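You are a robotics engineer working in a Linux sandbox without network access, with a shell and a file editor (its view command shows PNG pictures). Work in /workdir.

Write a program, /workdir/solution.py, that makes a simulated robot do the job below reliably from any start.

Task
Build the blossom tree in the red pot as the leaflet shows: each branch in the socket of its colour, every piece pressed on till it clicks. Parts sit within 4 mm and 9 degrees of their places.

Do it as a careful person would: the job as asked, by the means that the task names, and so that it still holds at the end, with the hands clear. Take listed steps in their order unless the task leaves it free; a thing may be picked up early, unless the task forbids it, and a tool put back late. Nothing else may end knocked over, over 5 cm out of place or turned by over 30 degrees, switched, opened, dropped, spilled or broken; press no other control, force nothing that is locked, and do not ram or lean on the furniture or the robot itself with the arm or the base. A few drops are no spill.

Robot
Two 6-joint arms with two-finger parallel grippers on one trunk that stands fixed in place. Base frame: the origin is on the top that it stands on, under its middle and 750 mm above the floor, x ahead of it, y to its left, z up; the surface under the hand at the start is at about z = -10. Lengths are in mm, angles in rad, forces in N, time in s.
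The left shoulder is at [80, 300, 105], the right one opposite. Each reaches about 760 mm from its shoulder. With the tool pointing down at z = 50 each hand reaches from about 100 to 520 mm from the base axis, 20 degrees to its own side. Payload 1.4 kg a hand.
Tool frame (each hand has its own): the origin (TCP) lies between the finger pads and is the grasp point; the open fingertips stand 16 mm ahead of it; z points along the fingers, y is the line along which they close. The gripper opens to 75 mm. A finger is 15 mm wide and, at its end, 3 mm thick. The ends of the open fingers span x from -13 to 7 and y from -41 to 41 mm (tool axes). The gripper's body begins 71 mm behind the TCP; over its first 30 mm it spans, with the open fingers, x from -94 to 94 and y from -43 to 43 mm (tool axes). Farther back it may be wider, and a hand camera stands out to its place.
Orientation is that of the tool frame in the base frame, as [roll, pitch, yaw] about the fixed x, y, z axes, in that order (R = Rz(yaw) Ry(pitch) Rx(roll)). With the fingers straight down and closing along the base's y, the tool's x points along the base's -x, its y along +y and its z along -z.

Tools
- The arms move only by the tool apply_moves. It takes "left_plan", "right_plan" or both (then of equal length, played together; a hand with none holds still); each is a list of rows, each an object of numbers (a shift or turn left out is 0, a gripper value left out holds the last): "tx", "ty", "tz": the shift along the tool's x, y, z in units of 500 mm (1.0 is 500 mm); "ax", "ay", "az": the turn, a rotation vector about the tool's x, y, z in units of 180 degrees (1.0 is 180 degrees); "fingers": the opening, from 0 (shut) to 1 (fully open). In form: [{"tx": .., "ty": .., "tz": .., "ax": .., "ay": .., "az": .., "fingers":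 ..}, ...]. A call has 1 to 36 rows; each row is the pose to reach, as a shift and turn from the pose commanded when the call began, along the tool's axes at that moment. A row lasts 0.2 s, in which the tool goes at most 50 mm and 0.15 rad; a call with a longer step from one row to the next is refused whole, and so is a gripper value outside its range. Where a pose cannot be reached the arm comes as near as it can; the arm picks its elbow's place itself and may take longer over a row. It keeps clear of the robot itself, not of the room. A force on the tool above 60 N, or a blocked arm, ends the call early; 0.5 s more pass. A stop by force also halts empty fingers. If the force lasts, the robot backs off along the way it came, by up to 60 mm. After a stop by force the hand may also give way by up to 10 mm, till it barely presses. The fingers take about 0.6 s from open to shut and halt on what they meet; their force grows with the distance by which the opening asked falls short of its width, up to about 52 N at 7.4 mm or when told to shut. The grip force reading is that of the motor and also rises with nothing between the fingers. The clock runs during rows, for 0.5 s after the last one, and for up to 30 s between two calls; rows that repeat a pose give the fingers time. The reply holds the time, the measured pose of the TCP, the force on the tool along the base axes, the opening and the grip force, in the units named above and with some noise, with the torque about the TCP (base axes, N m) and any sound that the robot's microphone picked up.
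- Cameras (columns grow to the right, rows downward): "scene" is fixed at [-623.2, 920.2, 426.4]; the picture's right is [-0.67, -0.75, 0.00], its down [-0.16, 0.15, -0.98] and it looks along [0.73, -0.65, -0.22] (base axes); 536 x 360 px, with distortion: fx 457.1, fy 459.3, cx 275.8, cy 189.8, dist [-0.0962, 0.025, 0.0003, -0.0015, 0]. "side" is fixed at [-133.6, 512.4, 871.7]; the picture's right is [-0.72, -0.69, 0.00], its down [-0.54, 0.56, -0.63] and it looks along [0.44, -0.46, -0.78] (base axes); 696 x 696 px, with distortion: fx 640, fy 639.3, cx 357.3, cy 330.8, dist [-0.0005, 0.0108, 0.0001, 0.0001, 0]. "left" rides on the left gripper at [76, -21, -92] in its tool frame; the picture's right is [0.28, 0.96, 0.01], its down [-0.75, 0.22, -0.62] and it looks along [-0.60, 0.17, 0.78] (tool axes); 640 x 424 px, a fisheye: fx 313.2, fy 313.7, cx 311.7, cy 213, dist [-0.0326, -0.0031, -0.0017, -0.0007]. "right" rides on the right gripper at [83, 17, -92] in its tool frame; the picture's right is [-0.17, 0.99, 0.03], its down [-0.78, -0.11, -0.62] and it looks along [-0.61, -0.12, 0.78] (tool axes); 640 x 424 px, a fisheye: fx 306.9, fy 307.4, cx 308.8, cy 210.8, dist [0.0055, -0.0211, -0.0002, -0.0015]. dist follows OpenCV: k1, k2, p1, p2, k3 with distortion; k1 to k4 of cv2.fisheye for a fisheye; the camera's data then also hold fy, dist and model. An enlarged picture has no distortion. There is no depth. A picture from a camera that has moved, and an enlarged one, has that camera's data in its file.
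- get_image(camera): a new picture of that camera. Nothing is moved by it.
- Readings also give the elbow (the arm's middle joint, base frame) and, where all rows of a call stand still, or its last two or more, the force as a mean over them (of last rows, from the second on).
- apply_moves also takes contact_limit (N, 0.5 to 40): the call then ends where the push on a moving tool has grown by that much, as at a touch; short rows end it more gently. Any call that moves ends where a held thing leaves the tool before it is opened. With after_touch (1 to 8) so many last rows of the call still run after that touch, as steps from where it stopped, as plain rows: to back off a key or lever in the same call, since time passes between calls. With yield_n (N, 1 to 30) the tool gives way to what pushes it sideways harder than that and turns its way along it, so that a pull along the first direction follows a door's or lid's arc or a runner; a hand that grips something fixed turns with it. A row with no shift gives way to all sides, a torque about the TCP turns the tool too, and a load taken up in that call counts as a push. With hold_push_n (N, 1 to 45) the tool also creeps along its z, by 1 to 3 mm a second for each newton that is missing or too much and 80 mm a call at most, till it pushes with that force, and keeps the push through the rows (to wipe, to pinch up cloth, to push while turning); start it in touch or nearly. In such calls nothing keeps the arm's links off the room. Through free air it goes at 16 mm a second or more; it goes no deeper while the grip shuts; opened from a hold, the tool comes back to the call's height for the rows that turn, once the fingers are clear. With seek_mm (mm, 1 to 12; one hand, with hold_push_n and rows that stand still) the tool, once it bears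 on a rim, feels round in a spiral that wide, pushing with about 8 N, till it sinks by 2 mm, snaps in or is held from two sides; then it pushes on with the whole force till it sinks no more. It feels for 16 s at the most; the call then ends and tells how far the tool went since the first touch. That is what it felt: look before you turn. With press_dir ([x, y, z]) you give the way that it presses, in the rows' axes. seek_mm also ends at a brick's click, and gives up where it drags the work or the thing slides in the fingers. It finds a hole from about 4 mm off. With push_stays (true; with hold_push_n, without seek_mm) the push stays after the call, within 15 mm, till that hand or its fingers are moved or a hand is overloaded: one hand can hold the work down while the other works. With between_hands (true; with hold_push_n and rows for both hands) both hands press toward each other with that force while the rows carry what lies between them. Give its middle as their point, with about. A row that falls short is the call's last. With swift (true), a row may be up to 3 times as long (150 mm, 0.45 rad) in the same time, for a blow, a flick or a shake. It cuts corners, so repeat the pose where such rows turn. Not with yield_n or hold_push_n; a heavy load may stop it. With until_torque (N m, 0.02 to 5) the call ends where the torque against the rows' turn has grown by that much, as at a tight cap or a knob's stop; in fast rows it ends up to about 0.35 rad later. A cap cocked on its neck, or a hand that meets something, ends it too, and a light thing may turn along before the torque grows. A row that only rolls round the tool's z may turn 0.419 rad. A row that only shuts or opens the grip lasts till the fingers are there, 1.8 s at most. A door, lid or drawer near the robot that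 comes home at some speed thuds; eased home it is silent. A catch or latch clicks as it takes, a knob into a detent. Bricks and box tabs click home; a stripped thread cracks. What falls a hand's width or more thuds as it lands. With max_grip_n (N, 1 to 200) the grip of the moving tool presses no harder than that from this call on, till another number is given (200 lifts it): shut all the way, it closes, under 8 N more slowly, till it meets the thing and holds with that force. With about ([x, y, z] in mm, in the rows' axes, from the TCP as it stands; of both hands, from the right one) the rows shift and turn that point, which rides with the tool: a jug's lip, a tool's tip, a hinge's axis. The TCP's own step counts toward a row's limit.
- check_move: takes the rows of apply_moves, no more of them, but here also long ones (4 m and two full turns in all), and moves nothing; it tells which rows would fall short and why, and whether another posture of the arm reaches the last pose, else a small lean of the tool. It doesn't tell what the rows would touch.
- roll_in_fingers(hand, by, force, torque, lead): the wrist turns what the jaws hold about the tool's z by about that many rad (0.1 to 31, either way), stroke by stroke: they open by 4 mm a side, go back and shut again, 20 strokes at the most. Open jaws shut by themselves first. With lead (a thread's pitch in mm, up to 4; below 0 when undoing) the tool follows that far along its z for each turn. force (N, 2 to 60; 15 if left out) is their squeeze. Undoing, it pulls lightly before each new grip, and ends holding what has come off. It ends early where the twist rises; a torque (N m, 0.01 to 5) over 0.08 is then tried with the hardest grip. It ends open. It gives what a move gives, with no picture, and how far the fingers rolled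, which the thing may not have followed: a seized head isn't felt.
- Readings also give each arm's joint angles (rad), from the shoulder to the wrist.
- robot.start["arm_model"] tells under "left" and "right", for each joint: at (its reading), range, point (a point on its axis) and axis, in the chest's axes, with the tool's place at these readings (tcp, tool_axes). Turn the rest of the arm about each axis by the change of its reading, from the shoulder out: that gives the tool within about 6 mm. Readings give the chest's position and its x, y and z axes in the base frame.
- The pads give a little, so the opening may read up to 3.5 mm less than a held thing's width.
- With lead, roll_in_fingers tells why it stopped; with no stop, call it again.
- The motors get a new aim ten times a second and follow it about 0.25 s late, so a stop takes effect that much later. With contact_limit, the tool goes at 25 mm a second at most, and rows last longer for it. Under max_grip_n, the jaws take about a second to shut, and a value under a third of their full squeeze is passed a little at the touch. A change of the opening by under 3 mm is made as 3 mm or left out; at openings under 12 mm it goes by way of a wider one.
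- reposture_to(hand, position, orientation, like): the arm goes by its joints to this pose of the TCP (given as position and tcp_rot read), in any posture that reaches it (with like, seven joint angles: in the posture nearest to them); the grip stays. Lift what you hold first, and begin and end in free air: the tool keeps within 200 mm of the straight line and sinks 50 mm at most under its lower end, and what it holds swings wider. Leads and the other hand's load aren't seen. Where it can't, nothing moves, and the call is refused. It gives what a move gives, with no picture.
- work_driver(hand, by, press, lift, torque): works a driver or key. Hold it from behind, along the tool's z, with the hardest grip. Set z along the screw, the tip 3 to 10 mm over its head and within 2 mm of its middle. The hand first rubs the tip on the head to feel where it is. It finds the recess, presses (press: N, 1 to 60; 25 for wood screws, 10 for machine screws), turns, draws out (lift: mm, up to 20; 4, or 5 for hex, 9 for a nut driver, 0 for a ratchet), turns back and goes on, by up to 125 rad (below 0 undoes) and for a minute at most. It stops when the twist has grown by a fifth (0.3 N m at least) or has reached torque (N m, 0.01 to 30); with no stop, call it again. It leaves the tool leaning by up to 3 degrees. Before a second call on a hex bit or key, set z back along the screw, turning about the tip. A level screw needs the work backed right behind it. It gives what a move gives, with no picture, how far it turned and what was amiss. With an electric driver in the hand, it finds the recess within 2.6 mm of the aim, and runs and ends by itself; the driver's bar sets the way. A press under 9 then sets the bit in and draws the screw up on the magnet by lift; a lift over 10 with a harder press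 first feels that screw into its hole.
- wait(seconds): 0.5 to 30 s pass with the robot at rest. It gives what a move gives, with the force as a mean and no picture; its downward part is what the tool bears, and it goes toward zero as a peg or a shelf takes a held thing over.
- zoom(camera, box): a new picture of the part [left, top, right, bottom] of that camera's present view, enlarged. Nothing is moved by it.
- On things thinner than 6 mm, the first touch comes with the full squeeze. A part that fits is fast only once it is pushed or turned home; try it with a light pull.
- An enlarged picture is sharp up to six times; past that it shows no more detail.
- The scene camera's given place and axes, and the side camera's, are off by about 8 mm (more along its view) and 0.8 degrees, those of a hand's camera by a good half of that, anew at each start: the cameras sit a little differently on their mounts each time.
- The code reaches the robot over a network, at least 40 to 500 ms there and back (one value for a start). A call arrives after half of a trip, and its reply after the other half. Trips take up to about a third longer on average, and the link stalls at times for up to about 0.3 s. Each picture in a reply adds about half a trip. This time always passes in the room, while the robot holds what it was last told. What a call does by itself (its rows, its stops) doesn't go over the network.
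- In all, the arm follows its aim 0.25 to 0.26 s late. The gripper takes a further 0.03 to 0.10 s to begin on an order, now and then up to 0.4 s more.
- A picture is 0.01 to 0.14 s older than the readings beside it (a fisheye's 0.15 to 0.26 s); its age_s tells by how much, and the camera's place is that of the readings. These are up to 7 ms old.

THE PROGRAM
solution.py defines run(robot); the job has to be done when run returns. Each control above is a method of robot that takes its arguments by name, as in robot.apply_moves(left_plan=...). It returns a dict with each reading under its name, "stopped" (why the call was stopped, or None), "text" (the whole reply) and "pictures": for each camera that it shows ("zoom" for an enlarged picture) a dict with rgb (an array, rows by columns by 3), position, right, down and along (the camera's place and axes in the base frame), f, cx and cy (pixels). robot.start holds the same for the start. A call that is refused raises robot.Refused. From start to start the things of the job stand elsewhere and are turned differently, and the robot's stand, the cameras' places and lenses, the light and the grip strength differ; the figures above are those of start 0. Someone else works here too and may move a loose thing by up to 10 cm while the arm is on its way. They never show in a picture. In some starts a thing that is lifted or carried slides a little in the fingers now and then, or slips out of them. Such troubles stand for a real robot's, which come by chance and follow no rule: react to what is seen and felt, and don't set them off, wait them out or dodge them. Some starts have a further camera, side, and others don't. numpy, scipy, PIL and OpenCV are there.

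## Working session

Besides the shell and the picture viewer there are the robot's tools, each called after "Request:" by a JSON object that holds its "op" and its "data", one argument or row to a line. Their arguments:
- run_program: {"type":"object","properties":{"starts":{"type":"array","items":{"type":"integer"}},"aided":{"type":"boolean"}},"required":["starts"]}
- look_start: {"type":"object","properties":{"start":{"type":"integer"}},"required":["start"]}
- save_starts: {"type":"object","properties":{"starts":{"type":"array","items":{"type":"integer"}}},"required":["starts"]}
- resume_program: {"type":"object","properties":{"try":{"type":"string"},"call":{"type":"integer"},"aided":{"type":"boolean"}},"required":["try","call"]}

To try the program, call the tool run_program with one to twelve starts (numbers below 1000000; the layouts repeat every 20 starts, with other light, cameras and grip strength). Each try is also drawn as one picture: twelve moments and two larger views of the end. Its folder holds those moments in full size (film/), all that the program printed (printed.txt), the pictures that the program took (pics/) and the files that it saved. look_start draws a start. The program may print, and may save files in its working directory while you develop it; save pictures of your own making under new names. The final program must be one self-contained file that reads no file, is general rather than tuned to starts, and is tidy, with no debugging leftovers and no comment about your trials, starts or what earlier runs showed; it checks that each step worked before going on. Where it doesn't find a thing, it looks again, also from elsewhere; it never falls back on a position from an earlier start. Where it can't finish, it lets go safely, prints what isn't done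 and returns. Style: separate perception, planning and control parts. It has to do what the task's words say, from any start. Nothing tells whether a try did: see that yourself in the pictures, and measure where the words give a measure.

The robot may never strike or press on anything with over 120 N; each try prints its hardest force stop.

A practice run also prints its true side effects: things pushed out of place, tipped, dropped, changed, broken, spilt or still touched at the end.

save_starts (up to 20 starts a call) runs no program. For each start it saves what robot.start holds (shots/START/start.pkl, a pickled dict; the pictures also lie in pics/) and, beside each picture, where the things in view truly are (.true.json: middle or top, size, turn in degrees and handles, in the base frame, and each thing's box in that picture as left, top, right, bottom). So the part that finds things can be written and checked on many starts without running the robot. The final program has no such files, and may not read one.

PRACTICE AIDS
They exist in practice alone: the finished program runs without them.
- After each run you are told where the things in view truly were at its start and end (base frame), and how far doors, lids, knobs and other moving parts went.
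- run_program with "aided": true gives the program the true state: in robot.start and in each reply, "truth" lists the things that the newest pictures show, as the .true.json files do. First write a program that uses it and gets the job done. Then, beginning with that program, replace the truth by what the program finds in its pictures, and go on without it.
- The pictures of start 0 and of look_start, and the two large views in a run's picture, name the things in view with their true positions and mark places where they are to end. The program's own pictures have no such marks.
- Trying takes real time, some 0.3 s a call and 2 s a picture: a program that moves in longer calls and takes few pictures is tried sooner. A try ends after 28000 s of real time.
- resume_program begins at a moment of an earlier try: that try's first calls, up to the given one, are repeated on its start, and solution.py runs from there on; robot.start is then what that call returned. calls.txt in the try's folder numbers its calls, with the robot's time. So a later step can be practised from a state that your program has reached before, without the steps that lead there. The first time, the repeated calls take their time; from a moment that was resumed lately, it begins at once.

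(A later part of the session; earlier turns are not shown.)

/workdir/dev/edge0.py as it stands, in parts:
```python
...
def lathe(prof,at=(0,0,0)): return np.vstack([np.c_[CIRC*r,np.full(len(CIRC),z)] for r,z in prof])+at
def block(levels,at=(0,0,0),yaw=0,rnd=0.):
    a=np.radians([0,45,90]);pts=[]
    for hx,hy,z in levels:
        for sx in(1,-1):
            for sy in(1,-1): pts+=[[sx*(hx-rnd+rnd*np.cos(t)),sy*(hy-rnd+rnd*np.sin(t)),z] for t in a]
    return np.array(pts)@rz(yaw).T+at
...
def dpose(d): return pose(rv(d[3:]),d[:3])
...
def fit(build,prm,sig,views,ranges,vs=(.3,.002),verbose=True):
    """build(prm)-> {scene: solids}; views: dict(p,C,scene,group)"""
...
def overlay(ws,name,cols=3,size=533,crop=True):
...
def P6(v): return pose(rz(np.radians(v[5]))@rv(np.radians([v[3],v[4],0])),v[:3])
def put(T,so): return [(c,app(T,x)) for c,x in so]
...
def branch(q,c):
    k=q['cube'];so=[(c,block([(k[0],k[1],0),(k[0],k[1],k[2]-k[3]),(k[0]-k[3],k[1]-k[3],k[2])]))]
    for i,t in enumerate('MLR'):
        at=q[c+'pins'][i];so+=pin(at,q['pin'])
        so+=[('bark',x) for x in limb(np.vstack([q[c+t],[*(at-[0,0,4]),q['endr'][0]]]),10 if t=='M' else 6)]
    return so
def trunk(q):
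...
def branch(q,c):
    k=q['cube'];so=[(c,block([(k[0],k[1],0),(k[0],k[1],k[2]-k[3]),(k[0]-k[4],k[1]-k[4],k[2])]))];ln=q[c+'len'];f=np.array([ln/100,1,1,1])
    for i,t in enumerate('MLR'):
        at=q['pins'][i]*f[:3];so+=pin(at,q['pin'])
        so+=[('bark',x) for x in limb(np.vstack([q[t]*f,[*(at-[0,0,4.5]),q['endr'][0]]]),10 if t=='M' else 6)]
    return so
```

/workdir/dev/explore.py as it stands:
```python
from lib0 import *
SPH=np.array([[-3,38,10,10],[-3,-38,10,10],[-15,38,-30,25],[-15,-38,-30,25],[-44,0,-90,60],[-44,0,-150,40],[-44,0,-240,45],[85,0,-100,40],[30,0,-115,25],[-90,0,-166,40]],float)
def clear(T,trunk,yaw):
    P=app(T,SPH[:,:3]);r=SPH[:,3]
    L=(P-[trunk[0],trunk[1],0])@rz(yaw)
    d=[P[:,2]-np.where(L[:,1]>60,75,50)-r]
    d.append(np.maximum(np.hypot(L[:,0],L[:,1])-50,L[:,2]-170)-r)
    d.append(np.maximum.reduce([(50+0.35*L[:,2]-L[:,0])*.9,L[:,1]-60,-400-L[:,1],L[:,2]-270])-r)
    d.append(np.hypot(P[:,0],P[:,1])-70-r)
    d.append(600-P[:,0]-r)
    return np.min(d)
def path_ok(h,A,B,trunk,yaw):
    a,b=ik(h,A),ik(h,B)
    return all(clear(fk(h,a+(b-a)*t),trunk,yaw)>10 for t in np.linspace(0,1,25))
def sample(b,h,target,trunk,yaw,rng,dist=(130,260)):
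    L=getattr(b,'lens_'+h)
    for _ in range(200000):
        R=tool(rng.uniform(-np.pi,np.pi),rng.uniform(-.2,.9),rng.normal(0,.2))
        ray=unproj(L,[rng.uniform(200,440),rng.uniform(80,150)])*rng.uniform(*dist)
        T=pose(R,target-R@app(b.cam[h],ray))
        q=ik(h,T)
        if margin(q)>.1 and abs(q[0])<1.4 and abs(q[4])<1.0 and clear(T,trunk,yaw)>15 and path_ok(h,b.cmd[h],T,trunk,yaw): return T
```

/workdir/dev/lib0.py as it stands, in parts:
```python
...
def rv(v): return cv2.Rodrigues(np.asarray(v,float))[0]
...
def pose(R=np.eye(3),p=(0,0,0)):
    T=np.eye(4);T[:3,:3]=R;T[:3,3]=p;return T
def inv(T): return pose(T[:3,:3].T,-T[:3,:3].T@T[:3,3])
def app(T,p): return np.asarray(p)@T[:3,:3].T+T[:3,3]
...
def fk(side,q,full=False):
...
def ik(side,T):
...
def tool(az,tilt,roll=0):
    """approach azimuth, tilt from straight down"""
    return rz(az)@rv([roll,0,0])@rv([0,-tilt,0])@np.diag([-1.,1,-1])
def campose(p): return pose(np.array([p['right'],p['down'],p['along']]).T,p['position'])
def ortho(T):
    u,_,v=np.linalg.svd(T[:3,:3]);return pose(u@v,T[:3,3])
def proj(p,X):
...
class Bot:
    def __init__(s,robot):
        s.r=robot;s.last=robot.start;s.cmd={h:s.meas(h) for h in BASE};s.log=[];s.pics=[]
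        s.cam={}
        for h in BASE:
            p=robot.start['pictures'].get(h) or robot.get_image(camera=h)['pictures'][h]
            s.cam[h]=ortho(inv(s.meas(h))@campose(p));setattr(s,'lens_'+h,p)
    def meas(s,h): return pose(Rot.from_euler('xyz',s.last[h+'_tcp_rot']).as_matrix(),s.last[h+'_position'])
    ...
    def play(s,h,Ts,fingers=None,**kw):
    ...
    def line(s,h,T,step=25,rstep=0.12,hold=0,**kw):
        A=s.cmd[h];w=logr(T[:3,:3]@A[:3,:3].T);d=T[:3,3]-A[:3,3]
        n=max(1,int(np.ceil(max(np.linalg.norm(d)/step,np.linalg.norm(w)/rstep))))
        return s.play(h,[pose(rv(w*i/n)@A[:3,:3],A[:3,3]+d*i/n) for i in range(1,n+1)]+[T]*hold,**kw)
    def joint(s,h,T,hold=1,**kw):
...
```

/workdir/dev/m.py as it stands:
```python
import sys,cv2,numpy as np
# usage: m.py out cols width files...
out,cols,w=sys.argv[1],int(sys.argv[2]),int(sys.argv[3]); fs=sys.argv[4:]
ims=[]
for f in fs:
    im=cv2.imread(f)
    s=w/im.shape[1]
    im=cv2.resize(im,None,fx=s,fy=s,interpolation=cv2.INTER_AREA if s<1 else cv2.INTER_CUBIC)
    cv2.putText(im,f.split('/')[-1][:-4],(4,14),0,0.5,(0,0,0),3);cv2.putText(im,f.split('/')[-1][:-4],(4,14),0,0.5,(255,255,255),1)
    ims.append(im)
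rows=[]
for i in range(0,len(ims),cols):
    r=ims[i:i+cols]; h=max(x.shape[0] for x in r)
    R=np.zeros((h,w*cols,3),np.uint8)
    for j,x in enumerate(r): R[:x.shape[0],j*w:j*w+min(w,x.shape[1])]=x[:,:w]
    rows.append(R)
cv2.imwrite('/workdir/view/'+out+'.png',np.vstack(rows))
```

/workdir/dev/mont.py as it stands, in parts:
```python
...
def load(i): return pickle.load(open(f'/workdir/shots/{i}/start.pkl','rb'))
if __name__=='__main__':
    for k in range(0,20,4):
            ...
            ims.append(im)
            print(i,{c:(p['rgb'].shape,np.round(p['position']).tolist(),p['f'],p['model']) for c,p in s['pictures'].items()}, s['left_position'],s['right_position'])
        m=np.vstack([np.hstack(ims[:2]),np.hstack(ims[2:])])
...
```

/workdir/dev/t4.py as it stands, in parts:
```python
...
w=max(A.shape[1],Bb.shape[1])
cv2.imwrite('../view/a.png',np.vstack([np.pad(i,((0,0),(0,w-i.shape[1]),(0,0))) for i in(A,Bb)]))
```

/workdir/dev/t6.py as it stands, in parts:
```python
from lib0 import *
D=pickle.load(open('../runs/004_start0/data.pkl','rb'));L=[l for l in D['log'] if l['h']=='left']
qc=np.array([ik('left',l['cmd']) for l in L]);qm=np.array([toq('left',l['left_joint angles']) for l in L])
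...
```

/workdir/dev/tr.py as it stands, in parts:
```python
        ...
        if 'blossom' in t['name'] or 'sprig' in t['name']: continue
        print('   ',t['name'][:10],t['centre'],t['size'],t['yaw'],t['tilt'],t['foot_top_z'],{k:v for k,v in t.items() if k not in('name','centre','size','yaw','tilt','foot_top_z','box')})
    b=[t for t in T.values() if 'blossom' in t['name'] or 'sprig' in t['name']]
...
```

Request:
{"op": "run_program", "data": {
  "starts": [1,8,11,14],
  "aided": true
}}

```text
start 1: the program ran to its end; ended at 0 s after 2 calls; force stops 0; side effects: none; picture: runs/006_start1/film.png
truly, at the start (base frame, mm): tree trunk middle [419.0, 71.0, 82.0], turned -96.0 degrees; red banded branch middle [317.0, 362.0, 39.0], turned -68.0 degrees; blue banded branch middle [397.0, 221.0, 39.0], turned 59.0 degrees; white banded branch middle [411.0, 360.0, 39.0], turned -144.0 degrees; green banded branch middle [304.0, 238.0, 39.0], turned 132.0 degrees; yellow blossom middle [358.0, -258.0, 20.0], turned -97.0 degrees; yellow blossom middle [234.0, -361.0, 20.0], turned -104.0 degrees; yellow blossom middle [234.0, -314.0, 20.0], turned -82.0 degrees; yellow blossom middle [302.0, -423.0, 20.0], turned -78.0 degrees; green leaf sprig middle [345.0, -387.0, 20.0], turned -104.0 degrees; yellow blossom middle [300.0, -309.0, 20.0], turned -108.0 degrees; yellow blossom middle [250.0, -420.0, 20.0], turned -96.0 degrees; green leaf sprig middle [262.0, -236.0, 20.0], turned -106.0 degrees; yellow blossom middle [383.0, -212.0, 20.0], turned -82.0 degrees; yellow blossom middle [357.0, -321.0, 20.0], turned -111.0 degrees; green leaf sprig middle [309.0, -259.0, 20.0], turned -101.0 degrees
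truly, at the end (base frame, mm): tree trunk middle [419.0, 71.0, 82.0], turned -96.0 degrees; red banded branch middle [317.0, 362.0, 39.0], turned -68.0 degrees; blue banded branch middle [397.0, 221.0, 39.0], turned 59.0 degrees; white banded branch middle [411.0, 360.0, 39.0], turned -144.0 degrees; green banded branch middle [304.0, 238.0, 39.0], turned 132.0 degrees; yellow blossom middle [358.0, -258.0, 20.0], turned -97.0 degrees; yellow blossom middle [234.0, -361.0, 20.0], turned -104.0 degrees; yellow blossom middle [234.0, -314.0, 20.0], turned -82.0 degrees; yellow blossom middle [302.0, -423.0, 20.0], turned -78.0 degrees; green leaf sprig middle [345.0, -387.0, 20.0], turned -104.0 degrees; yellow blossom middle [300.0, -309.0, 20.0], turned -108.0 degrees; yellow blossom middle [250.0, -420.0, 20.0], turned -96.0 degrees; green leaf sprig middle [262.0, -236.0, 20.0], turned -106.0 degrees; yellow blossom middle [383.0, -212.0, 20.0], turned -82.0 degrees; yellow blossom middle [357.0, -321.0, 20.0], turned -111.0 degrees; green leaf sprig middle [309.0, -259.0, 20.0], turned -101.0 degrees

start 8: the program ran to its end; ended at 1 s after 2 calls; force stops 0; side effects: none; picture: runs/006_start8/film.png
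truly, at the start (base frame, mm): tree trunk middle [378.0, 207.0, 76.0], turned -78.0 degrees; red banded branch middle [196.0, 457.0, 35.0], turned -50.0 degrees; blue banded branch middle [309.0, 346.0, 35.0], turned 77.0 degrees; white banded branch middle [280.0, 482.0, 35.0], turned -126.0 degrees; green banded branch middle [221.0, 334.0, 35.0], turned 150.0 degrees; yellow blossom middle [341.0, -196.0, 17.0], turned -81.0 degrees; yellow blossom middle [347.0, -256.0, 17.0], turned -75.0 degrees; yellow blossom middle [374.0, -135.0, 17.0], turned -78.0 degrees; yellow blossom middle [406.0, -301.0, 17.0], turned -64.0 degrees; green leaf sprig middle [447.0, -180.0, 17.0], turned -88.0 degrees; yellow blossom middle [396.0, -191.0, 17.0], turned -88.0 degrees; yellow blossom middle [361.0, -304.0, 17.0], turned -74.0 degrees; green leaf sprig middle [333.0, -148.0, 17.0], turned -84.0 degrees; yellow blossom middle [425.0, -64.0, 17.0], turned -78.0 degrees; yellow blossom middle [448.0, -242.0, 17.0], turned -85.0 degrees; green leaf sprig middle [310.0, -104.0, 17.0], turned -85.0 degrees
truly, at the end (base frame, mm): tree trunk middle [378.0, 207.0, 76.0], turned -78.0 degrees; red banded branch middle [196.0, 457.0, 35.0], turned -50.0 degrees; blue banded branch middle [309.0, 346.0, 35.0], turned 77.0 degrees; white banded branch middle [280.0, 482.0, 35.0], turned -126.0 degrees; green banded branch middle [221.0, 334.0, 35.0], turned 150.0 degrees; yellow blossom middle [341.0, -196.0, 17.0], turned -81.0 degrees; yellow blossom middle [347.0, -256.0, 17.0], turned -75.0 degrees; yellow blossom middle [374.0, -135.0, 17.0], turned -78.0 degrees; yellow blossom middle [406.0, -301.0, 17.0], turned -64.0 degrees; green leaf sprig middle [447.0,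 -180.0, 17.0], turned -88.0 degrees; yellow blossom middle [396.0, -191.0, 17.0], turned -88.0 degrees; yellow blossom middle [361.0, -304.0, 17.0], turned -74.0 degrees; green leaf sprig middle [333.0, -148.0, 17.0], turned -84.0 degrees; yellow blossom middle [425.0, -64.0, 17.0], turned -78.0 degrees; yellow blossom middle [448.0, -242.0, 17.0], turned -85.0 degrees; green leaf sprig middle [310.0, -104.0, 17.0], turned -85.0 degrees

start 11: the program ran to its end; ended at 1 s after 2 calls; force stops 0; side effects: none; picture: runs/006_start11/film.png
truly, at the start (base frame, mm): tree trunk middle [364.0, 218.0, 81.0], turned -76.0 degrees; red banded branch middle [167.0, 456.0, 37.0], turned -47.0 degrees; blue banded branch middle [292.0, 351.0, 37.0], turned 80.0 degrees; white banded branch middle [258.0, 486.0, 37.0], turned -123.0 degrees; green banded branch middle [198.0, 335.0, 37.0], turned 153.0 degrees; yellow blossom middle [312.0, -63.0, 17.0], turned -80.0 degrees; yellow blossom middle [403.0, -170.0, 17.0], turned -82.0 degrees; yellow blossom middle [372.0, -111.0, 17.0], turned -70.0 degrees; yellow blossom middle [408.0, -291.0, 17.0], turned -79.0 degrees; green leaf sprig middle [333.0, -188.0, 17.0], turned -76.0 degrees; yellow blossom middle [337.0, -237.0, 17.0], turned -82.0 degrees; yellow blossom middle [348.0, -307.0, 17.0], turned -95.0 degrees; green leaf sprig middle [330.0, -136.0, 17.0], turned -89.0 degrees; yellow blossom middle [451.0, -149.0, 17.0], turned -68.0 degrees; yellow blossom middle [427.0, -51.0, 17.0], turned -56.0 degrees; green leaf sprig middle [443.0, -210.0, 17.0], turned -74.0 degrees
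truly, at the end (base frame, mm): tree trunk middle [364.0, 218.0, 81.0], turned -76.0 degrees; red banded branch middle [167.0, 456.0, 37.0], turned -47.0 degrees; blue banded branch middle [292.0, 351.0, 37.0], turned 80.0 degrees; white banded branch middle [258.0, 486.0, 37.0], turned -123.0 degrees; green banded branch middle [198.0, 335.0, 37.0], turned 153.0 degrees; yellow blossom middle [312.0, -63.0, 17.0], turned -80.0 degrees; yellow blossom middle [403.0, -170.0, 17.0], turned -82.0 degrees; yellow blossom middle [372.0, -111.0, 17.0], turned -70.0 degrees; yellow blossom middle [408.0, -291.0, 17.0], turned -79.0 degrees; green leaf sprig middle [333.0, -188.0, 17.0], turned -76.0 degrees; yellow blossom middle [337.0, -237.0, 17.0], turned -82.0 degrees; yellow blossom middle [348.0, -307.0, 17.0], turned -95.0 degrees; green leaf sprig middle [330.0, -136.0, 17.0], turned -89.0 degrees; yellow blossom middle [451.0, -149.0, 17.0], turned -68.0 degrees; yellow blossom middle [427.0, -51.0, 17.0], turned -56.0 degrees; green leaf sprig middle [443.0, -210.0, 17.0], turned -74.0 degrees

start 14: the program ran to its end; ended at 1 s after 2 calls; force stops 0; side effects: none; picture: runs/006_start14/film.png
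truly, at the start (base frame, mm): tree trunk middle [397.0, 119.0, 78.0], turned -93.0 degrees; red banded branch middle [282.0, 406.0, 35.0], turned -65.0 degrees; blue banded branch middle [368.0, 269.0, 35.0], turned 62.0 degrees; white banded branch middle [376.0, 408.0, 35.0], turned -141.0 degrees; green banded branch middle [275.0, 281.0, 35.0], turned 135.0 degrees; yellow blossom middle [311.0, -262.0, 16.0], turned -77.0 degrees; yellow blossom middle [228.0, -323.0, 16.0], turned -79.0 degrees; yellow blossom middle [305.0, -215.0, 16.0], turned -95.0 degrees; yellow blossom middle [295.0, -387.0, 16.0], turned -103.0 degrees; green leaf sprig middle [256.0, -214.0, 16.0], turned -90.0 degrees; yellow blossom middle [366.0, -268.0, 16.0], turned -96.0 degrees; yellow blossom middle [245.0, -380.0, 16.0], turned -101.0 degrees; green leaf sprig middle [364.0, -196.0, 16.0], turned -90.0 degrees; yellow blossom middle [355.0, -149.0, 16.0], turned -79.0 degrees; yellow blossom middle [251.0, -273.0, 16.0], turned -98.0 degrees; green leaf sprig middle [339.0, -339.0, 16.0], turned -88.0 degrees
truly, at the end (base frame, mm): tree trunk middle [397.0, 119.0, 78.0], turned -93.0 degrees; red banded branch middle [282.0, 406.0, 35.0], turned -65.0 degrees; blue banded branch middle [368.0, 269.0, 35.0], turned 62.0 degrees; white banded branch middle [376.0, 408.0, 35.0], turned -141.0 degrees; green banded branch middle [275.0, 281.0, 35.0], turned 135.0 degrees; yellow blossom middle [311.0, -262.0, 16.0], turned -77.0 degrees; yellow blossom middle [228.0, -323.0, 16.0], turned -79.0 degrees; yellow blossom middle [305.0, -215.0, 16.0], turned -95.0 degrees; yellow blossom middle [295.0, -387.0, 16.0], turned -103.0 degrees; green leaf sprig middle [256.0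, -214.0, 16.0], turned -90.0 degrees; yellow blossom middle [366.0, -268.0, 16.0], turned -96.0 degrees; yellow blossom middle [245.0, -380.0, 16.0], turned -101.0 degrees; green leaf sprig middle [364.0, -196.0, 16.0], turned -90.0 degrees; yellow blossom middle [355.0, -149.0, 16.0], turned -79.0 degrees; yellow blossom middle [251.0, -273.0, 16.0], turned -98.0 degrees; green leaf sprig middle [339.0, -339.0, 16.0], turned -88.0 degrees
```

```bash
cd /workdir; ls runs; python3 dev/m.py a 4 400 runs/00[6-9]_start*/pics/002_zoom.png
```

```text
002_start5
003_start5
004_start0
005_start0
006_start1
006_start11
006_start14
006_start8
```

View /workdir/view/a.png

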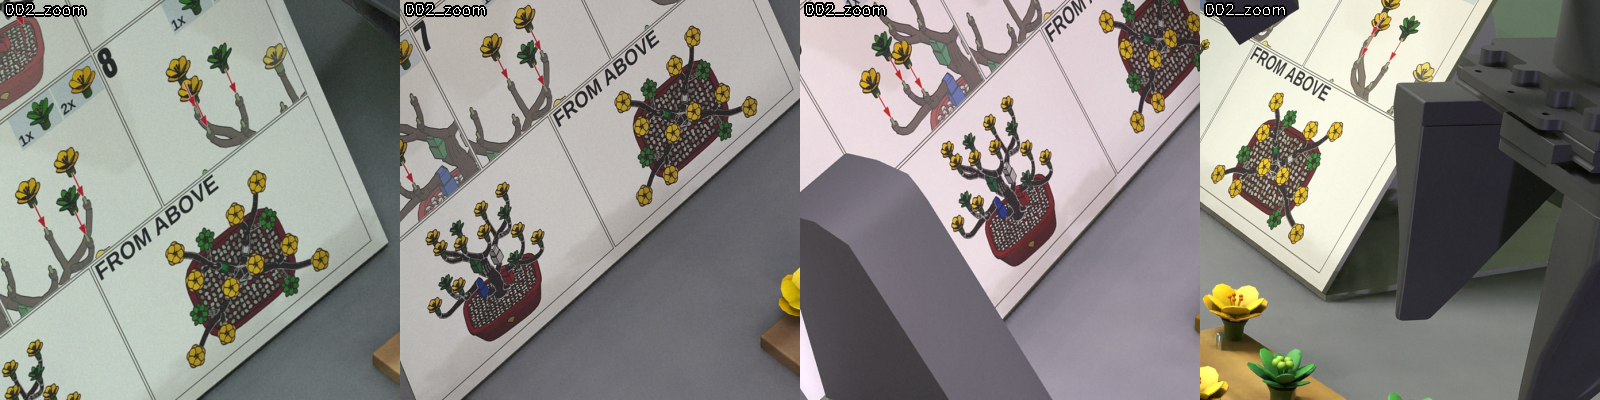

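```bash
cd /workdir/dev; cat > t7.py <<'E'
from edge0 import *
D=pickle.load(open('../runs/004_start0/data.pkl','rb'));P=D['pics'];B=pickle.load(open('ba0.pkl','rb'))
def rect(k,O,half,s):
    g=np.mgrid[-half:half:1/s,-half:half:1/s];X=np.stack([-g[0],-g[1],0*g[0]],-1)
    u=proj(P[k],app(inv(B['cams'][k])@O,X)).astype(np.float32);return cv2.remap(P[k]['rgb'],u,None,cv2.INTER_CUBIC)
ks=[53,55,57,59]
for z in range(20,42,2):
    I=np.array([rect(k,P6([275,85,z,0,0,3]),40,2).mean(2) for k in ks]);I=(I-I.mean((1,2),keepdims=True))/I.std((1,2),keepdims=True);print(z,round(I.std(0).mean(),2),end='; ')
def grid(im,half,s,d):
    im=(255*(im[...,::-1]/255)**.6).astype(np.uint8)
    for t in range(-half,half,d):
        u=int((half-t)*s);cv2.line(im,(u,0),(u,2000),(255,200,0),1);cv2.line(im,(0,u),(2000,u),(255,200,0),1);cv2.putText(im,str(t),(u,10),0,.35,(0,255,255));cv2.putText(im,str(t),(0,u),0,.35,(0,255,255))
    return im
O=P6([275,85,31,0,0,3])
a=np.hstack([grid(rect(k,O,100,2.5),100,2.5,20) for k in(46,52,58)]);b=np.hstack([grid(rect(k,O,25,10),25,10,5) for k in(53,55,59)])
cv2.imwrite('../view/a.png',np.vstack([a,b]))
E
python3 t7.py
```

```text
20 0.78; 22 0.75; 24 0.72; 26 0.71; 28 0.67; 30 0.62; 32 0.58; 34 0.7; 36 0.77; 38 0.8; 40 0.81; 
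```

View /workdir/view/a.png

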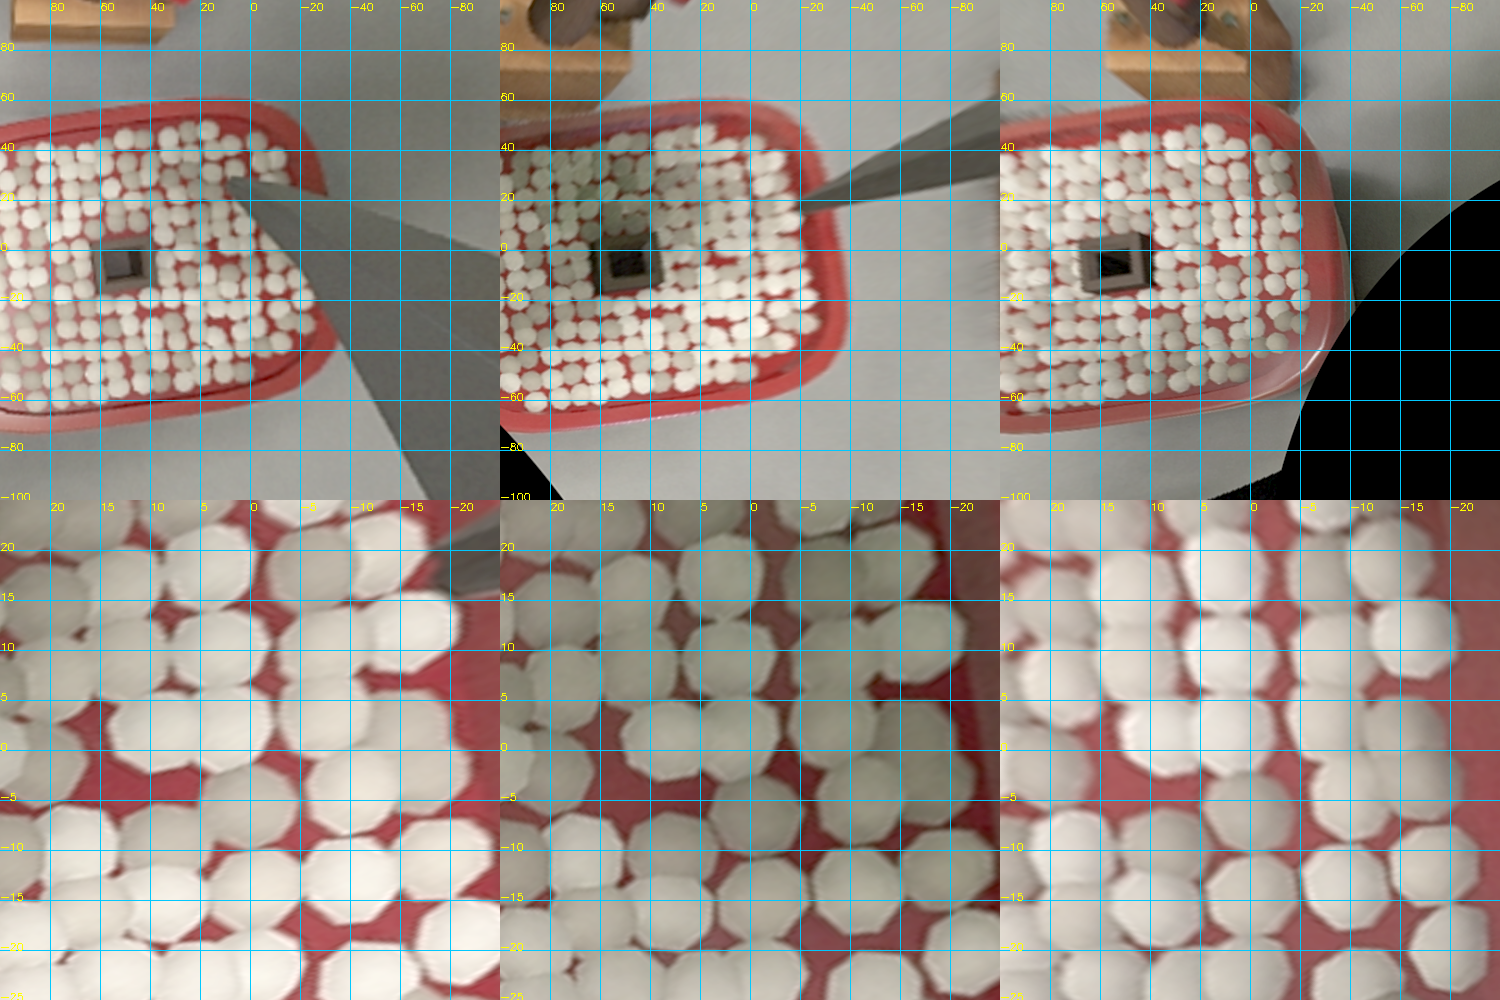

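```bash
cd /workdir/dev; cat > t8.py <<'E'
from edge0 import *
import json
ims=[]
for i in range(20):
    s=pickle.load(open(f'../shots/{i}/start.pkl','rb'));tr=json.load(open(f'../shots/{i}/pics/000_side.true.json'))['things'][0]
    p=s['pictures']['side'];g=np.mgrid[480:100:-1.25,330:-150:-1.5];X=np.stack([g[0],g[1],0*g[0]+tr['foot_top_z'][0]+42],-1)
    im=cv2.remap(p['rgb'],proj(p,app(inv(campose(p)),X)).astype(np.float32),None,cv2.INTER_CUBIC)[...,::-1].copy()
    for x in range(100,480,100): cv2.line(im,(0,int((480-x)/1.25)),(999,int((480-x)/1.25)),(255,255,0));cv2.putText(im,str(x),(0,int((480-x)/1.25)),0,.4,(0,255,255))
    for y in range(-100,330,100): cv2.line(im,(int((330-y)/1.5),0),(int((330-y)/1.5),999),(255,255,0));cv2.putText(im,str(y),(int((330-y)/1.5),10),0,.4,(0,255,255))
    cv2.putText(im,str(i),(280,290),0,.7,(255,255,255),2);ims.append(im)
cv2.imwrite('../view/a.png',np.vstack([np.hstack(ims[i:i+5]) for i in range(0,20,5)]))
E
python3 t8.py
```

```text
(no output)
```

View /workdir/view/a.png

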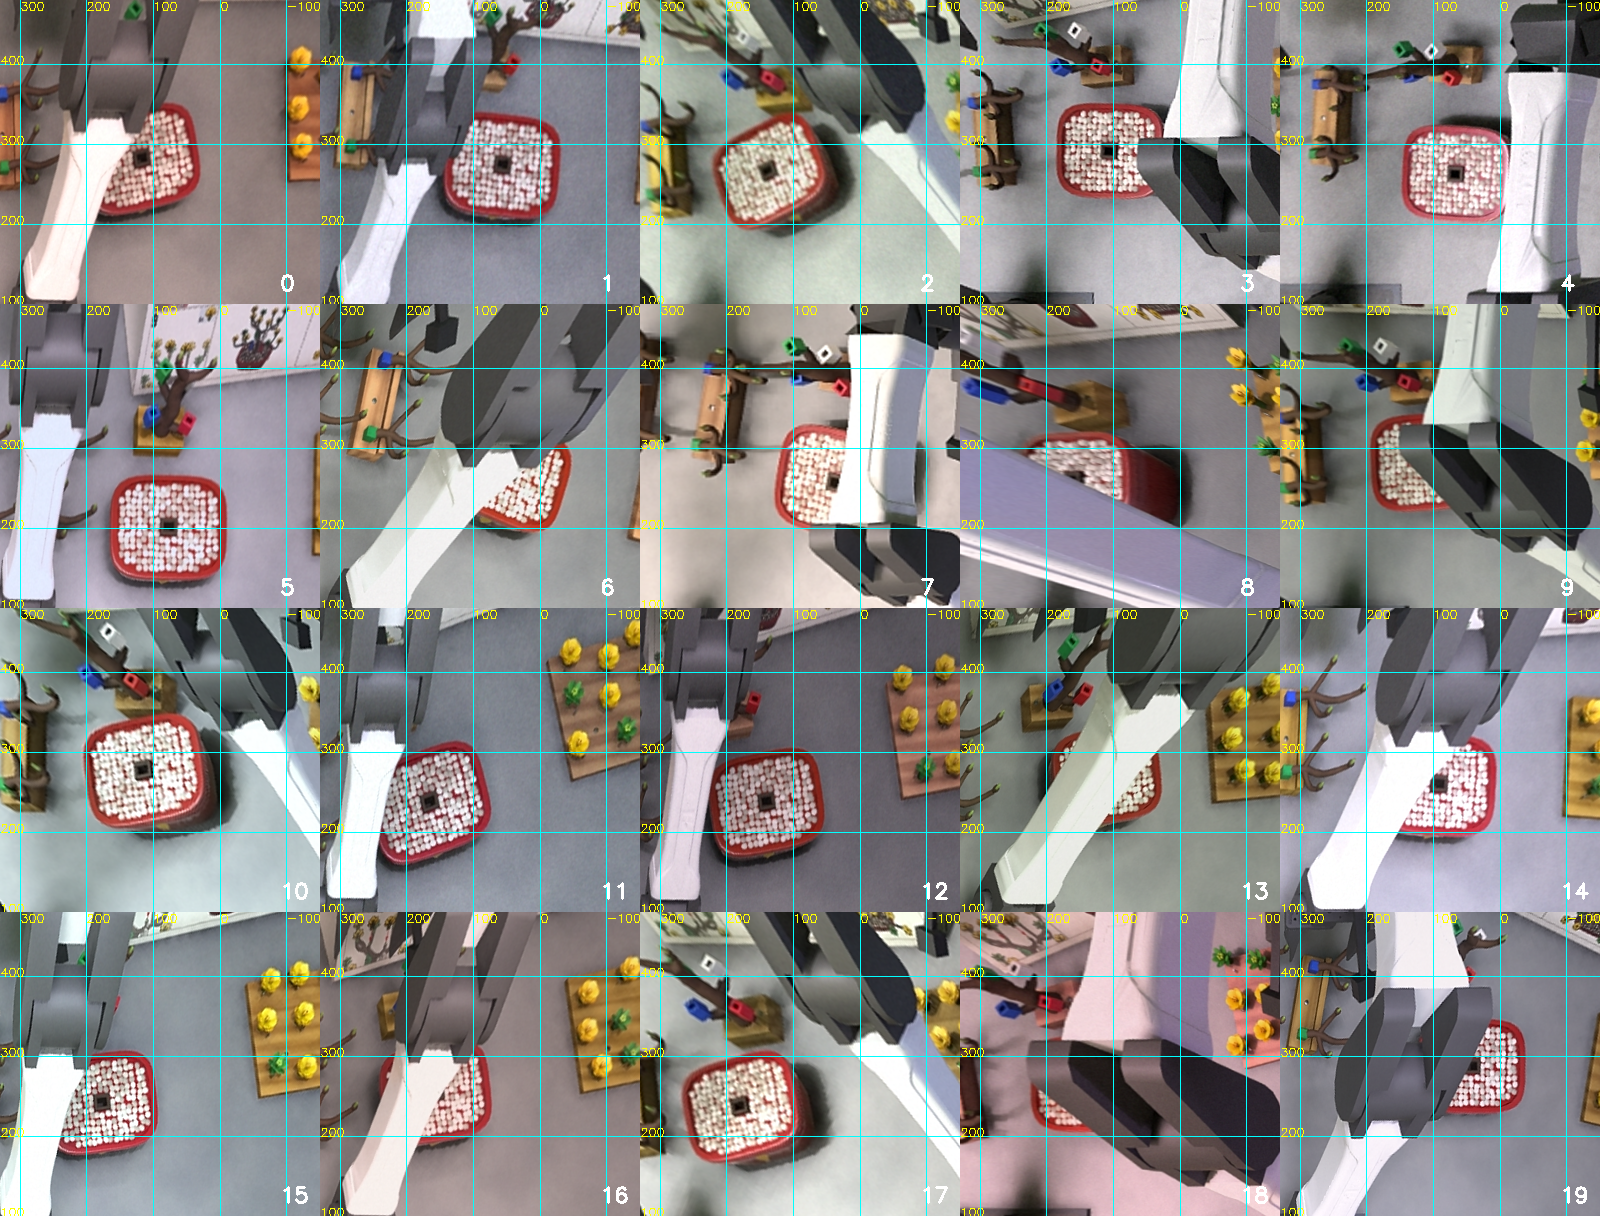

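```bash
cd /workdir/dev; cat >> edge0.py <<'E'
def oval(levels,n):
    a=np.linspace(0,2*np.pi,72,endpoint=False);c=np.c_[np.cos(a),np.sin(a)];c/=(abs(c)**n).sum(1,keepdims=True)**(1/n)
    return np.vstack([np.c_[c*[hx,hy],np.full(len(c),z)] for hx,hy,z in levels])
def pot(q):
    a,b,n=q['oval'];k=q['psock']
    return [('pot',oval([(a+d,b+d,z) for d,z in q['rim']],n)),('pot',oval(q['wall'],n)),('dark',block([(k[0],k[1],-1),(k[0],k[1],0)]))]
def finger(q,op):
    k=q['fin'];so=[]
    for s in(1,-1):
        f=lambda a:np.array(a,float)*[1,s,1]+[0,s*op/2,0]
        mid=[[k[0],0,k[1]],[k[4],k[2],k[1]],[-30,0,k[1]],[-30,k[2],k[1]]]
        so+=[('finger',f([[7,0,16],[7,k[3],16],[k[5],0,16],[k[5],k[3],16]]+mid)),('hand',f(mid+[[7,0,-70],[7,24,-70],[-90,0,-70],[-90,24,-70]]))]
    return so
E
cat > t9.py <<'E'
from edge0 import *
D=pickle.load(open('../runs/004_start0/data.pkl','rb'));P=D['pics'];B=pickle.load(open('ba0.pkl','rb'))
q=pickle.load(open('br1.pkl','rb'));CS=('red','blue','white','green')
q['lev']=[-.3,1.15];c0=np.array([300,300,0.])
def LV(q): R=rv(np.radians([*q['lev'],0]));return pose(R,c0-R@c0)
for c in CS: q[c+'pose']=[*app(inv(LV(q)),q[c+'pose'][:3])[:2],0,0,0,-86.8]
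q['bz']=[9.3,1.0]
Tn=P6([*app(inv(LV(q)),q['tpose'][:3]),0,0,3.2]);X=inv(Tn)@inv(LV(q))@P6(q['tpose']);q['tpose']=[*Tn[:3,3],0,0,3.2]
for k in('tpins','stem','tL','tR','socks'): q[k][:,:3]=app(X,q[k][:,:3])
q['fo']=[0,0,0,8]
q.update(oval=[63,86,4.5],rim=[[-2,0],[0,-2],[0,-5]],wall=[[50,72,-43],[59,82,-5]],psock=[11,13],ppose=[267,137,32,0,0,10])
def trunk2(q):
    so=trunk(q);so[10]=('bark',lathe([(q['foot'][0],0),(q['foot'][1],q['fo'][3])],q['fo'][:3]));return so
def build(q):
    so=sum([put(P6(q[c+'pose']+[0,0,q['bz'][0],0,q['bz'][1],0]),branch(q,c)) for c in CS],[])+put(P6(q['tpose']),trunk2(q))+put(P6(q['ppose']),pot(q))
    return {0:put(LV(q),so)}
views=[dict(p=P[k],C=C,scene=0,group=k//2) for k,C in B['cams'].items()]
sig={'*':2.,'cube':.5,'sock':.3,'pin':.5,'endr':.5,'tpose':0,'bz':[2,.3],'pins':[[0,0,2],[2,2,2],[2,2,2]],**{c+'pose':[5,5,0,0,0,2] for c in CS},'ppose':[5,5,5,0,0,3],**{t:[.3,2,2,.1] for t in 'MLR'},'stem':[3,3,0,1],'tL':[2,.3,2,.5],'tR':[2,.3,2,.5],'rim':[[.5,2],[0,2],[.3,2]]}
if __name__=='__main__':
    q=fit(build,q,sig,views,[4,4,4,3,3,3,2,2,2,1.5,1.5,1,1,.7,.7,.7])
    for k,v in q.items(): print(k,np.round(v,2).tolist())
    pickle.dump((q,{k:w['C']@dpose(w['d']) for k,w in zip(B['cams'],views)}),open('br2.pkl','wb'))
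    D5=pickle.load(open('../runs/005_start0/data.pkl','rb'));x=B['x'];V=[]
    for p in D5['pics']:
        if p['cam']=='left':
            r=p['read'];M=pose(Rot.from_euler('xyz',r['left_tcp_rot']).as_matrix(),r['left_position'])
            V.append(dict(p=p,C=ortho(inv(M)@campose(p))@pose(rv(np.radians(x[6:9])),x[9:12]),scene=p['tag'],group=0))
    C=ortho(np.mean([w['C'] for w in V],0))
    for w in V:w['C']=C
    f=fit(lambda q:{t:put(pose(p=q['sh']),finger(q,75*t)) for t in(1,.4,.16,0)},dict(fin=[7,-11,6.3,3,7,-7],sh=[0,0,0]),{'*':3.},V,[4,4,3,3,2,2,1,1,.5,.5],vs=(.001,1e-5))
    print(f)
    overlay([views[i] for i in (53,55,59)]+V[1:6:2],'a')
E
time python3 t9.py
```

```text
4 28167 med 1.35 <1px 0.4 | 4 27958 med 0.64 <1px 0.66 | 4 27999 med 0.54 <1px 0.71 | 3 28005 med 0.52 <1px 0.73 | 3 28030 med 0.51 <1px 0.74 | 3 27998 med 0.5 <1px 0.74 | 2 28002 med 0.49 <1px 0.75 | 2 28016 med 0.47 <1px 0.76 | 2 28010 med 0.47 <1px 0.76 | 1.5 28023 med 0.47 <1px 0.77 | 1.5 28023 med 0.46 <1px 0.77 | 1 28022 med 0.46 <1px 0.78 | 1 28033 med 0.45 <1px 0.78 | 0.7 28034 med 0.45 <1px 0.78 | 0.7 28039 med 0.45 <1px 0.78 | 0.7 28016 med 0.45 <1px 0.78 | view sd [0.2  0.22 0.32 0.08 0.11 0.1 ]
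cube [6.74, 6.44, 14.68, 2.25, 2.35]
pin [1.95, 8.78, 4.45, 3.99, 4.5]
endr [3.18, 2.84]
pins [[100.0, 0.0, 38.61], [48.76, 26.5, 44.73], [49.53, -27.59, 32.72]]
M [[6.25, -0.25, 9.53, 5.07], [16.67, 1.84, 11.02, 5.25], [35.61, 1.55, 12.66, 4.58], [58.04, -3.09, 13.09, 4.32], [84.04, -0.68, 16.85, 3.78]]
L [[29.1, 2.94, 12.91, 4.04], [42.93, 19.63, 22.87, 3.47]]
R [[29.67, 0.62, 12.29, 3.96], [43.4, -19.25, 11.06, 3.51]]
redlen 100.62
redpose [257.3, 472.63, 0.0, 0.0, 0.0, -87.16]
bluelen 95.71
bluepose [353.83, 341.6, 0.0, 0.0, 0.0, -87.14]
whitelen 88.75
whitepose [349.75, 476.63, 0.0, 0.0, 0.0, -87.12]
greenlen 82.89
greenpose [261.33, 339.33, 0.0, 0.0, 0.0, -87.05]
tpose [394.81, 147.95, 10.11, 0.0, 0.0, 3.2]
tpins [[-8.54, 24.37, 131.83], [-5.9, -23.96, 120.08]]
foot [15.04, 12.98]
stem [[0.12, 6.76, 7.03, 10.11], [-2.95, -2.81, 28.94, 10.79], [-2.63, 0.38, 50.97, 9.51], [-0.19, 3.44, 73.03, 8.48], [-3.92, -4.59, 94.93, 5.41]]
tL [[-1.52, 0.24, 92.1, 5.49], [-6.28, 16.67, 110.3, 4.29]]
tR [[-1.67, -1.61, 91.33, 5.41], [-4.72, -17.52, 100.42, 4.39]]
sock [8.26, 7.33, 17.57]
socks [[-16.64, -26.03, 39.52, -119.21], [-13.87, 28.48, 49.29, 113.5], [20.42, -20.44, 65.06, -43.54], [21.61, 20.38, 74.8, 40.39]]
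lev [-0.33, 1.12]
bz [9.5, 0.67]
fo [-1.6, 0.44, 2.16, 7.64]
oval [62.76, 84.74, 3.94]
rim [[-1.17, 0.07], [0.0, -1.03], [-0.37, -6.86]]
wall [[49.25, 66.57, -42.85], [59.83, 82.86, -5.62]]
psock [10.8, 13.38]
ppose [265.86, 135.91, 31.62, 0.0, 0.0, 11.01]
4 891 med 6.55 <1px 0.1 | 4 951 med 1.63 <1px 0.36 | 3 957 med 1.37 <1px 0.4 | 3 964 med 1.29 <1px 0.43 | 2 966 med 1.25 <1px 0.44 | 2 976 med 1.08 <1px 0.47 | 1 979 med 1.01 <1px 0.5 | 1 994 med 0.84 <1px 0.55 | 0.5 996 med 0.73 <1px 0.64 | 0.5 998 med 0.63 <1px 0.64 | view sd [0. 0. 0. 0. 0. 0.]
{'fin': array([  5.05, -15.17,   8.03,   2.68,   7.42,  -4.99]), 'sh': array([-1.69,  0.51, -0.66])}
real	0m32.793s
user	1m4.354s
sys	0m0.399s
```

View /workdir/view/a.png

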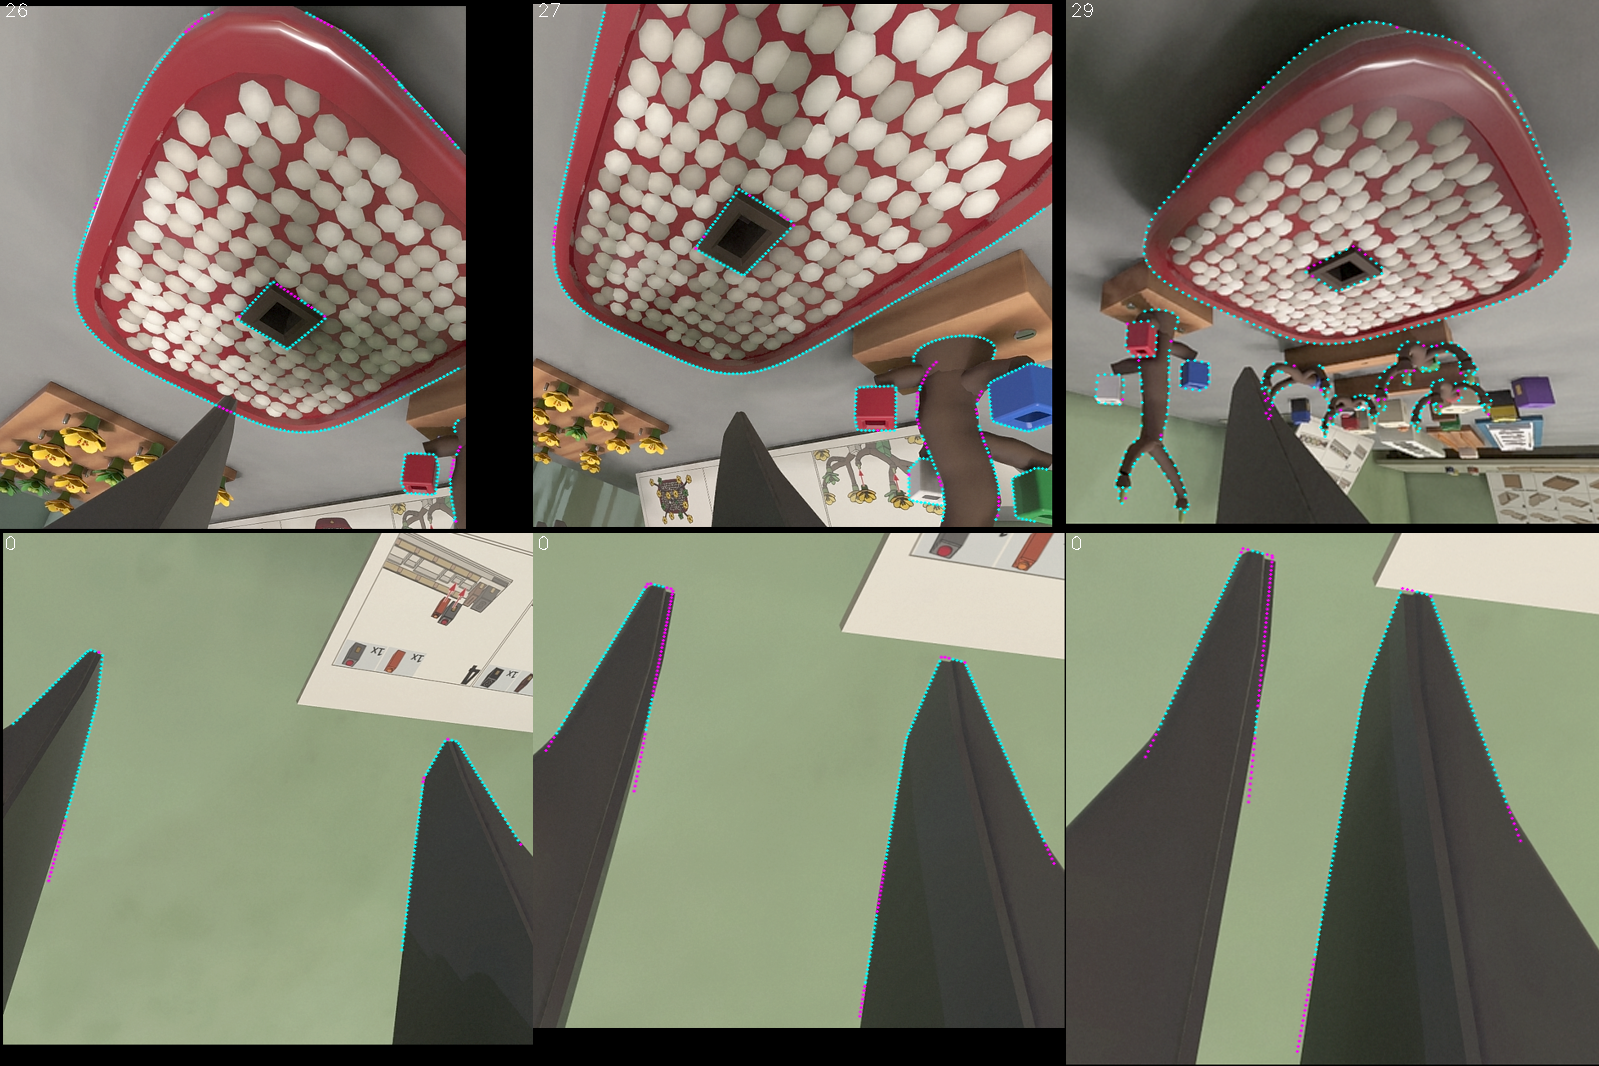

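```bash
cd /workdir; cat > solution.py <<'E'
import sys; sys.path.insert(0,'/workdir/dev')
from explore import *
def run(robot):
    b=Bot(robot);d=np.radians;h='right';rng=np.random.default_rng(0);t0=time.time()
    qm=lambda:ik(h,b.meas(h))
    T=pose(tool(d(40),d(30)),[300,-100,170]);b.joint(h,T,hold=1);q0=ik(h,T);o=[]
    for s in [0,0,.15,.3,.45,.6,.75,.9,1.05,1.2,1.35,1.5,1.5,1.5,1.35,1.2,1.05,.9,.75,.6,.45,.3,.15,0]:
        b.play(h,[fk(h,q0+d(s))]);o.append(f'{s:5.2f} {np.degrees(qm()-q0)}')
    for k in range(6):
        q=q0+rng.normal(0,.1,6);b.joint(h,fk(h,q),hold=0);e=np.degrees(qm()-q)
        w=np.array([1,1,-1,1,1,1])
        b.play(h,[fk(h,q+w*d(a)*(-1)**i) for i,a in enumerate(np.linspace(1.2,0,12))]);o.append(f'dither {e} {np.degrees(qm()-q)} {b.meas(h)[:3,3]-b.cmd[h][:3,3]}')
    open('o.txt','w').write('\n'.join(o));print(time.time()-t0)
E
```

```text
(no output)
```

Request:
{"op": "run_program", "data": {
  "starts": [3],
  "aided": true
}}

```text
start 3: the program ran to its end; ended at 50 s after 37 calls; force stops 0; side effects: none; picture: runs/007_start3/film.png
truly, at the start (base frame, mm): tree trunk middle [403.0, 156.0, 78.0], turned -85.0 degrees; red banded branch middle [253.0, 427.0, 37.0], turned -57.0 degrees; blue banded branch middle [352.0, 302.0, 37.0], turned 70.0 degrees; white banded branch middle [341.0, 441.0, 37.0], turned -133.0 degrees; green banded branch middle [263.0, 302.0, 37.0], turned 143.0 degrees; yellow blossom middle [299.0, -133.0, 19.0], turned -85.0 degrees; yellow blossom middle [424.0, -170.0, 19.0], turned -76.0 degrees; yellow blossom middle [363.0, -187.0, 19.0], turned -93.0 degrees; yellow blossom middle [373.0, -352.0, 19.0], turned -76.0 degrees; green leaf sprig middle [344.0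, -122.0, 19.0], turned -95.0 degrees; yellow blossom middle [313.0, -177.0, 19.0], turned -94.0 degrees; yellow blossom middle [362.0, -242.0, 19.0], turned -96.0 degrees; green leaf sprig middle [303.0, -338.0, 19.0], turned -92.0 degrees; yellow blossom middle [393.0, -134.0, 19.0], turned -74.0 degrees; yellow blossom middle [416.0, -303.0, 19.0], turned -101.0 degrees; green leaf sprig middle [313.0, -233.0, 19.0], turned -81.0 degrees
truly, at the end (base frame, mm): tree trunk middle [403.0, 156.0, 78.0], turned -85.0 degrees; red banded branch middle [253.0, 427.0, 37.0], turned -57.0 degrees; blue banded branch middle [352.0, 302.0, 37.0], turned 70.0 degrees; white banded branch middle [341.0, 441.0, 37.0], turned -133.0 degrees; green banded branch middle [263.0, 302.0, 37.0], turned 143.0 degrees; yellow blossom middle [299.0, -133.0, 19.0], turned -85.0 degrees; yellow blossom middle [424.0, -170.0, 19.0], turned -76.0 degrees; yellow blossom middle [363.0, -187.0, 19.0], turned -93.0 degrees; yellow blossom middle [373.0, -352.0, 19.0], turned -76.0 degrees; green leaf sprig middle [344.0, -122.0, 19.0], turned -95.0 degrees; yellow blossom middle [313.0, -177.0, 19.0], turned -94.0 degrees; yellow blossom middle [362.0, -242.0, 19.0], turned -96.0 degrees; green leaf sprig middle [303.0, -338.0, 19.0], turned -92.0 degrees; yellow blossom middle [393.0, -134.0, 19.0], turned -74.0 degrees; yellow blossom middle [416.0, -303.0, 19.0], turned -101.0 degrees; green leaf sprig middle [313.0, -233.0, 19.0], turned -81.0 degrees
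33.71265387535095
```

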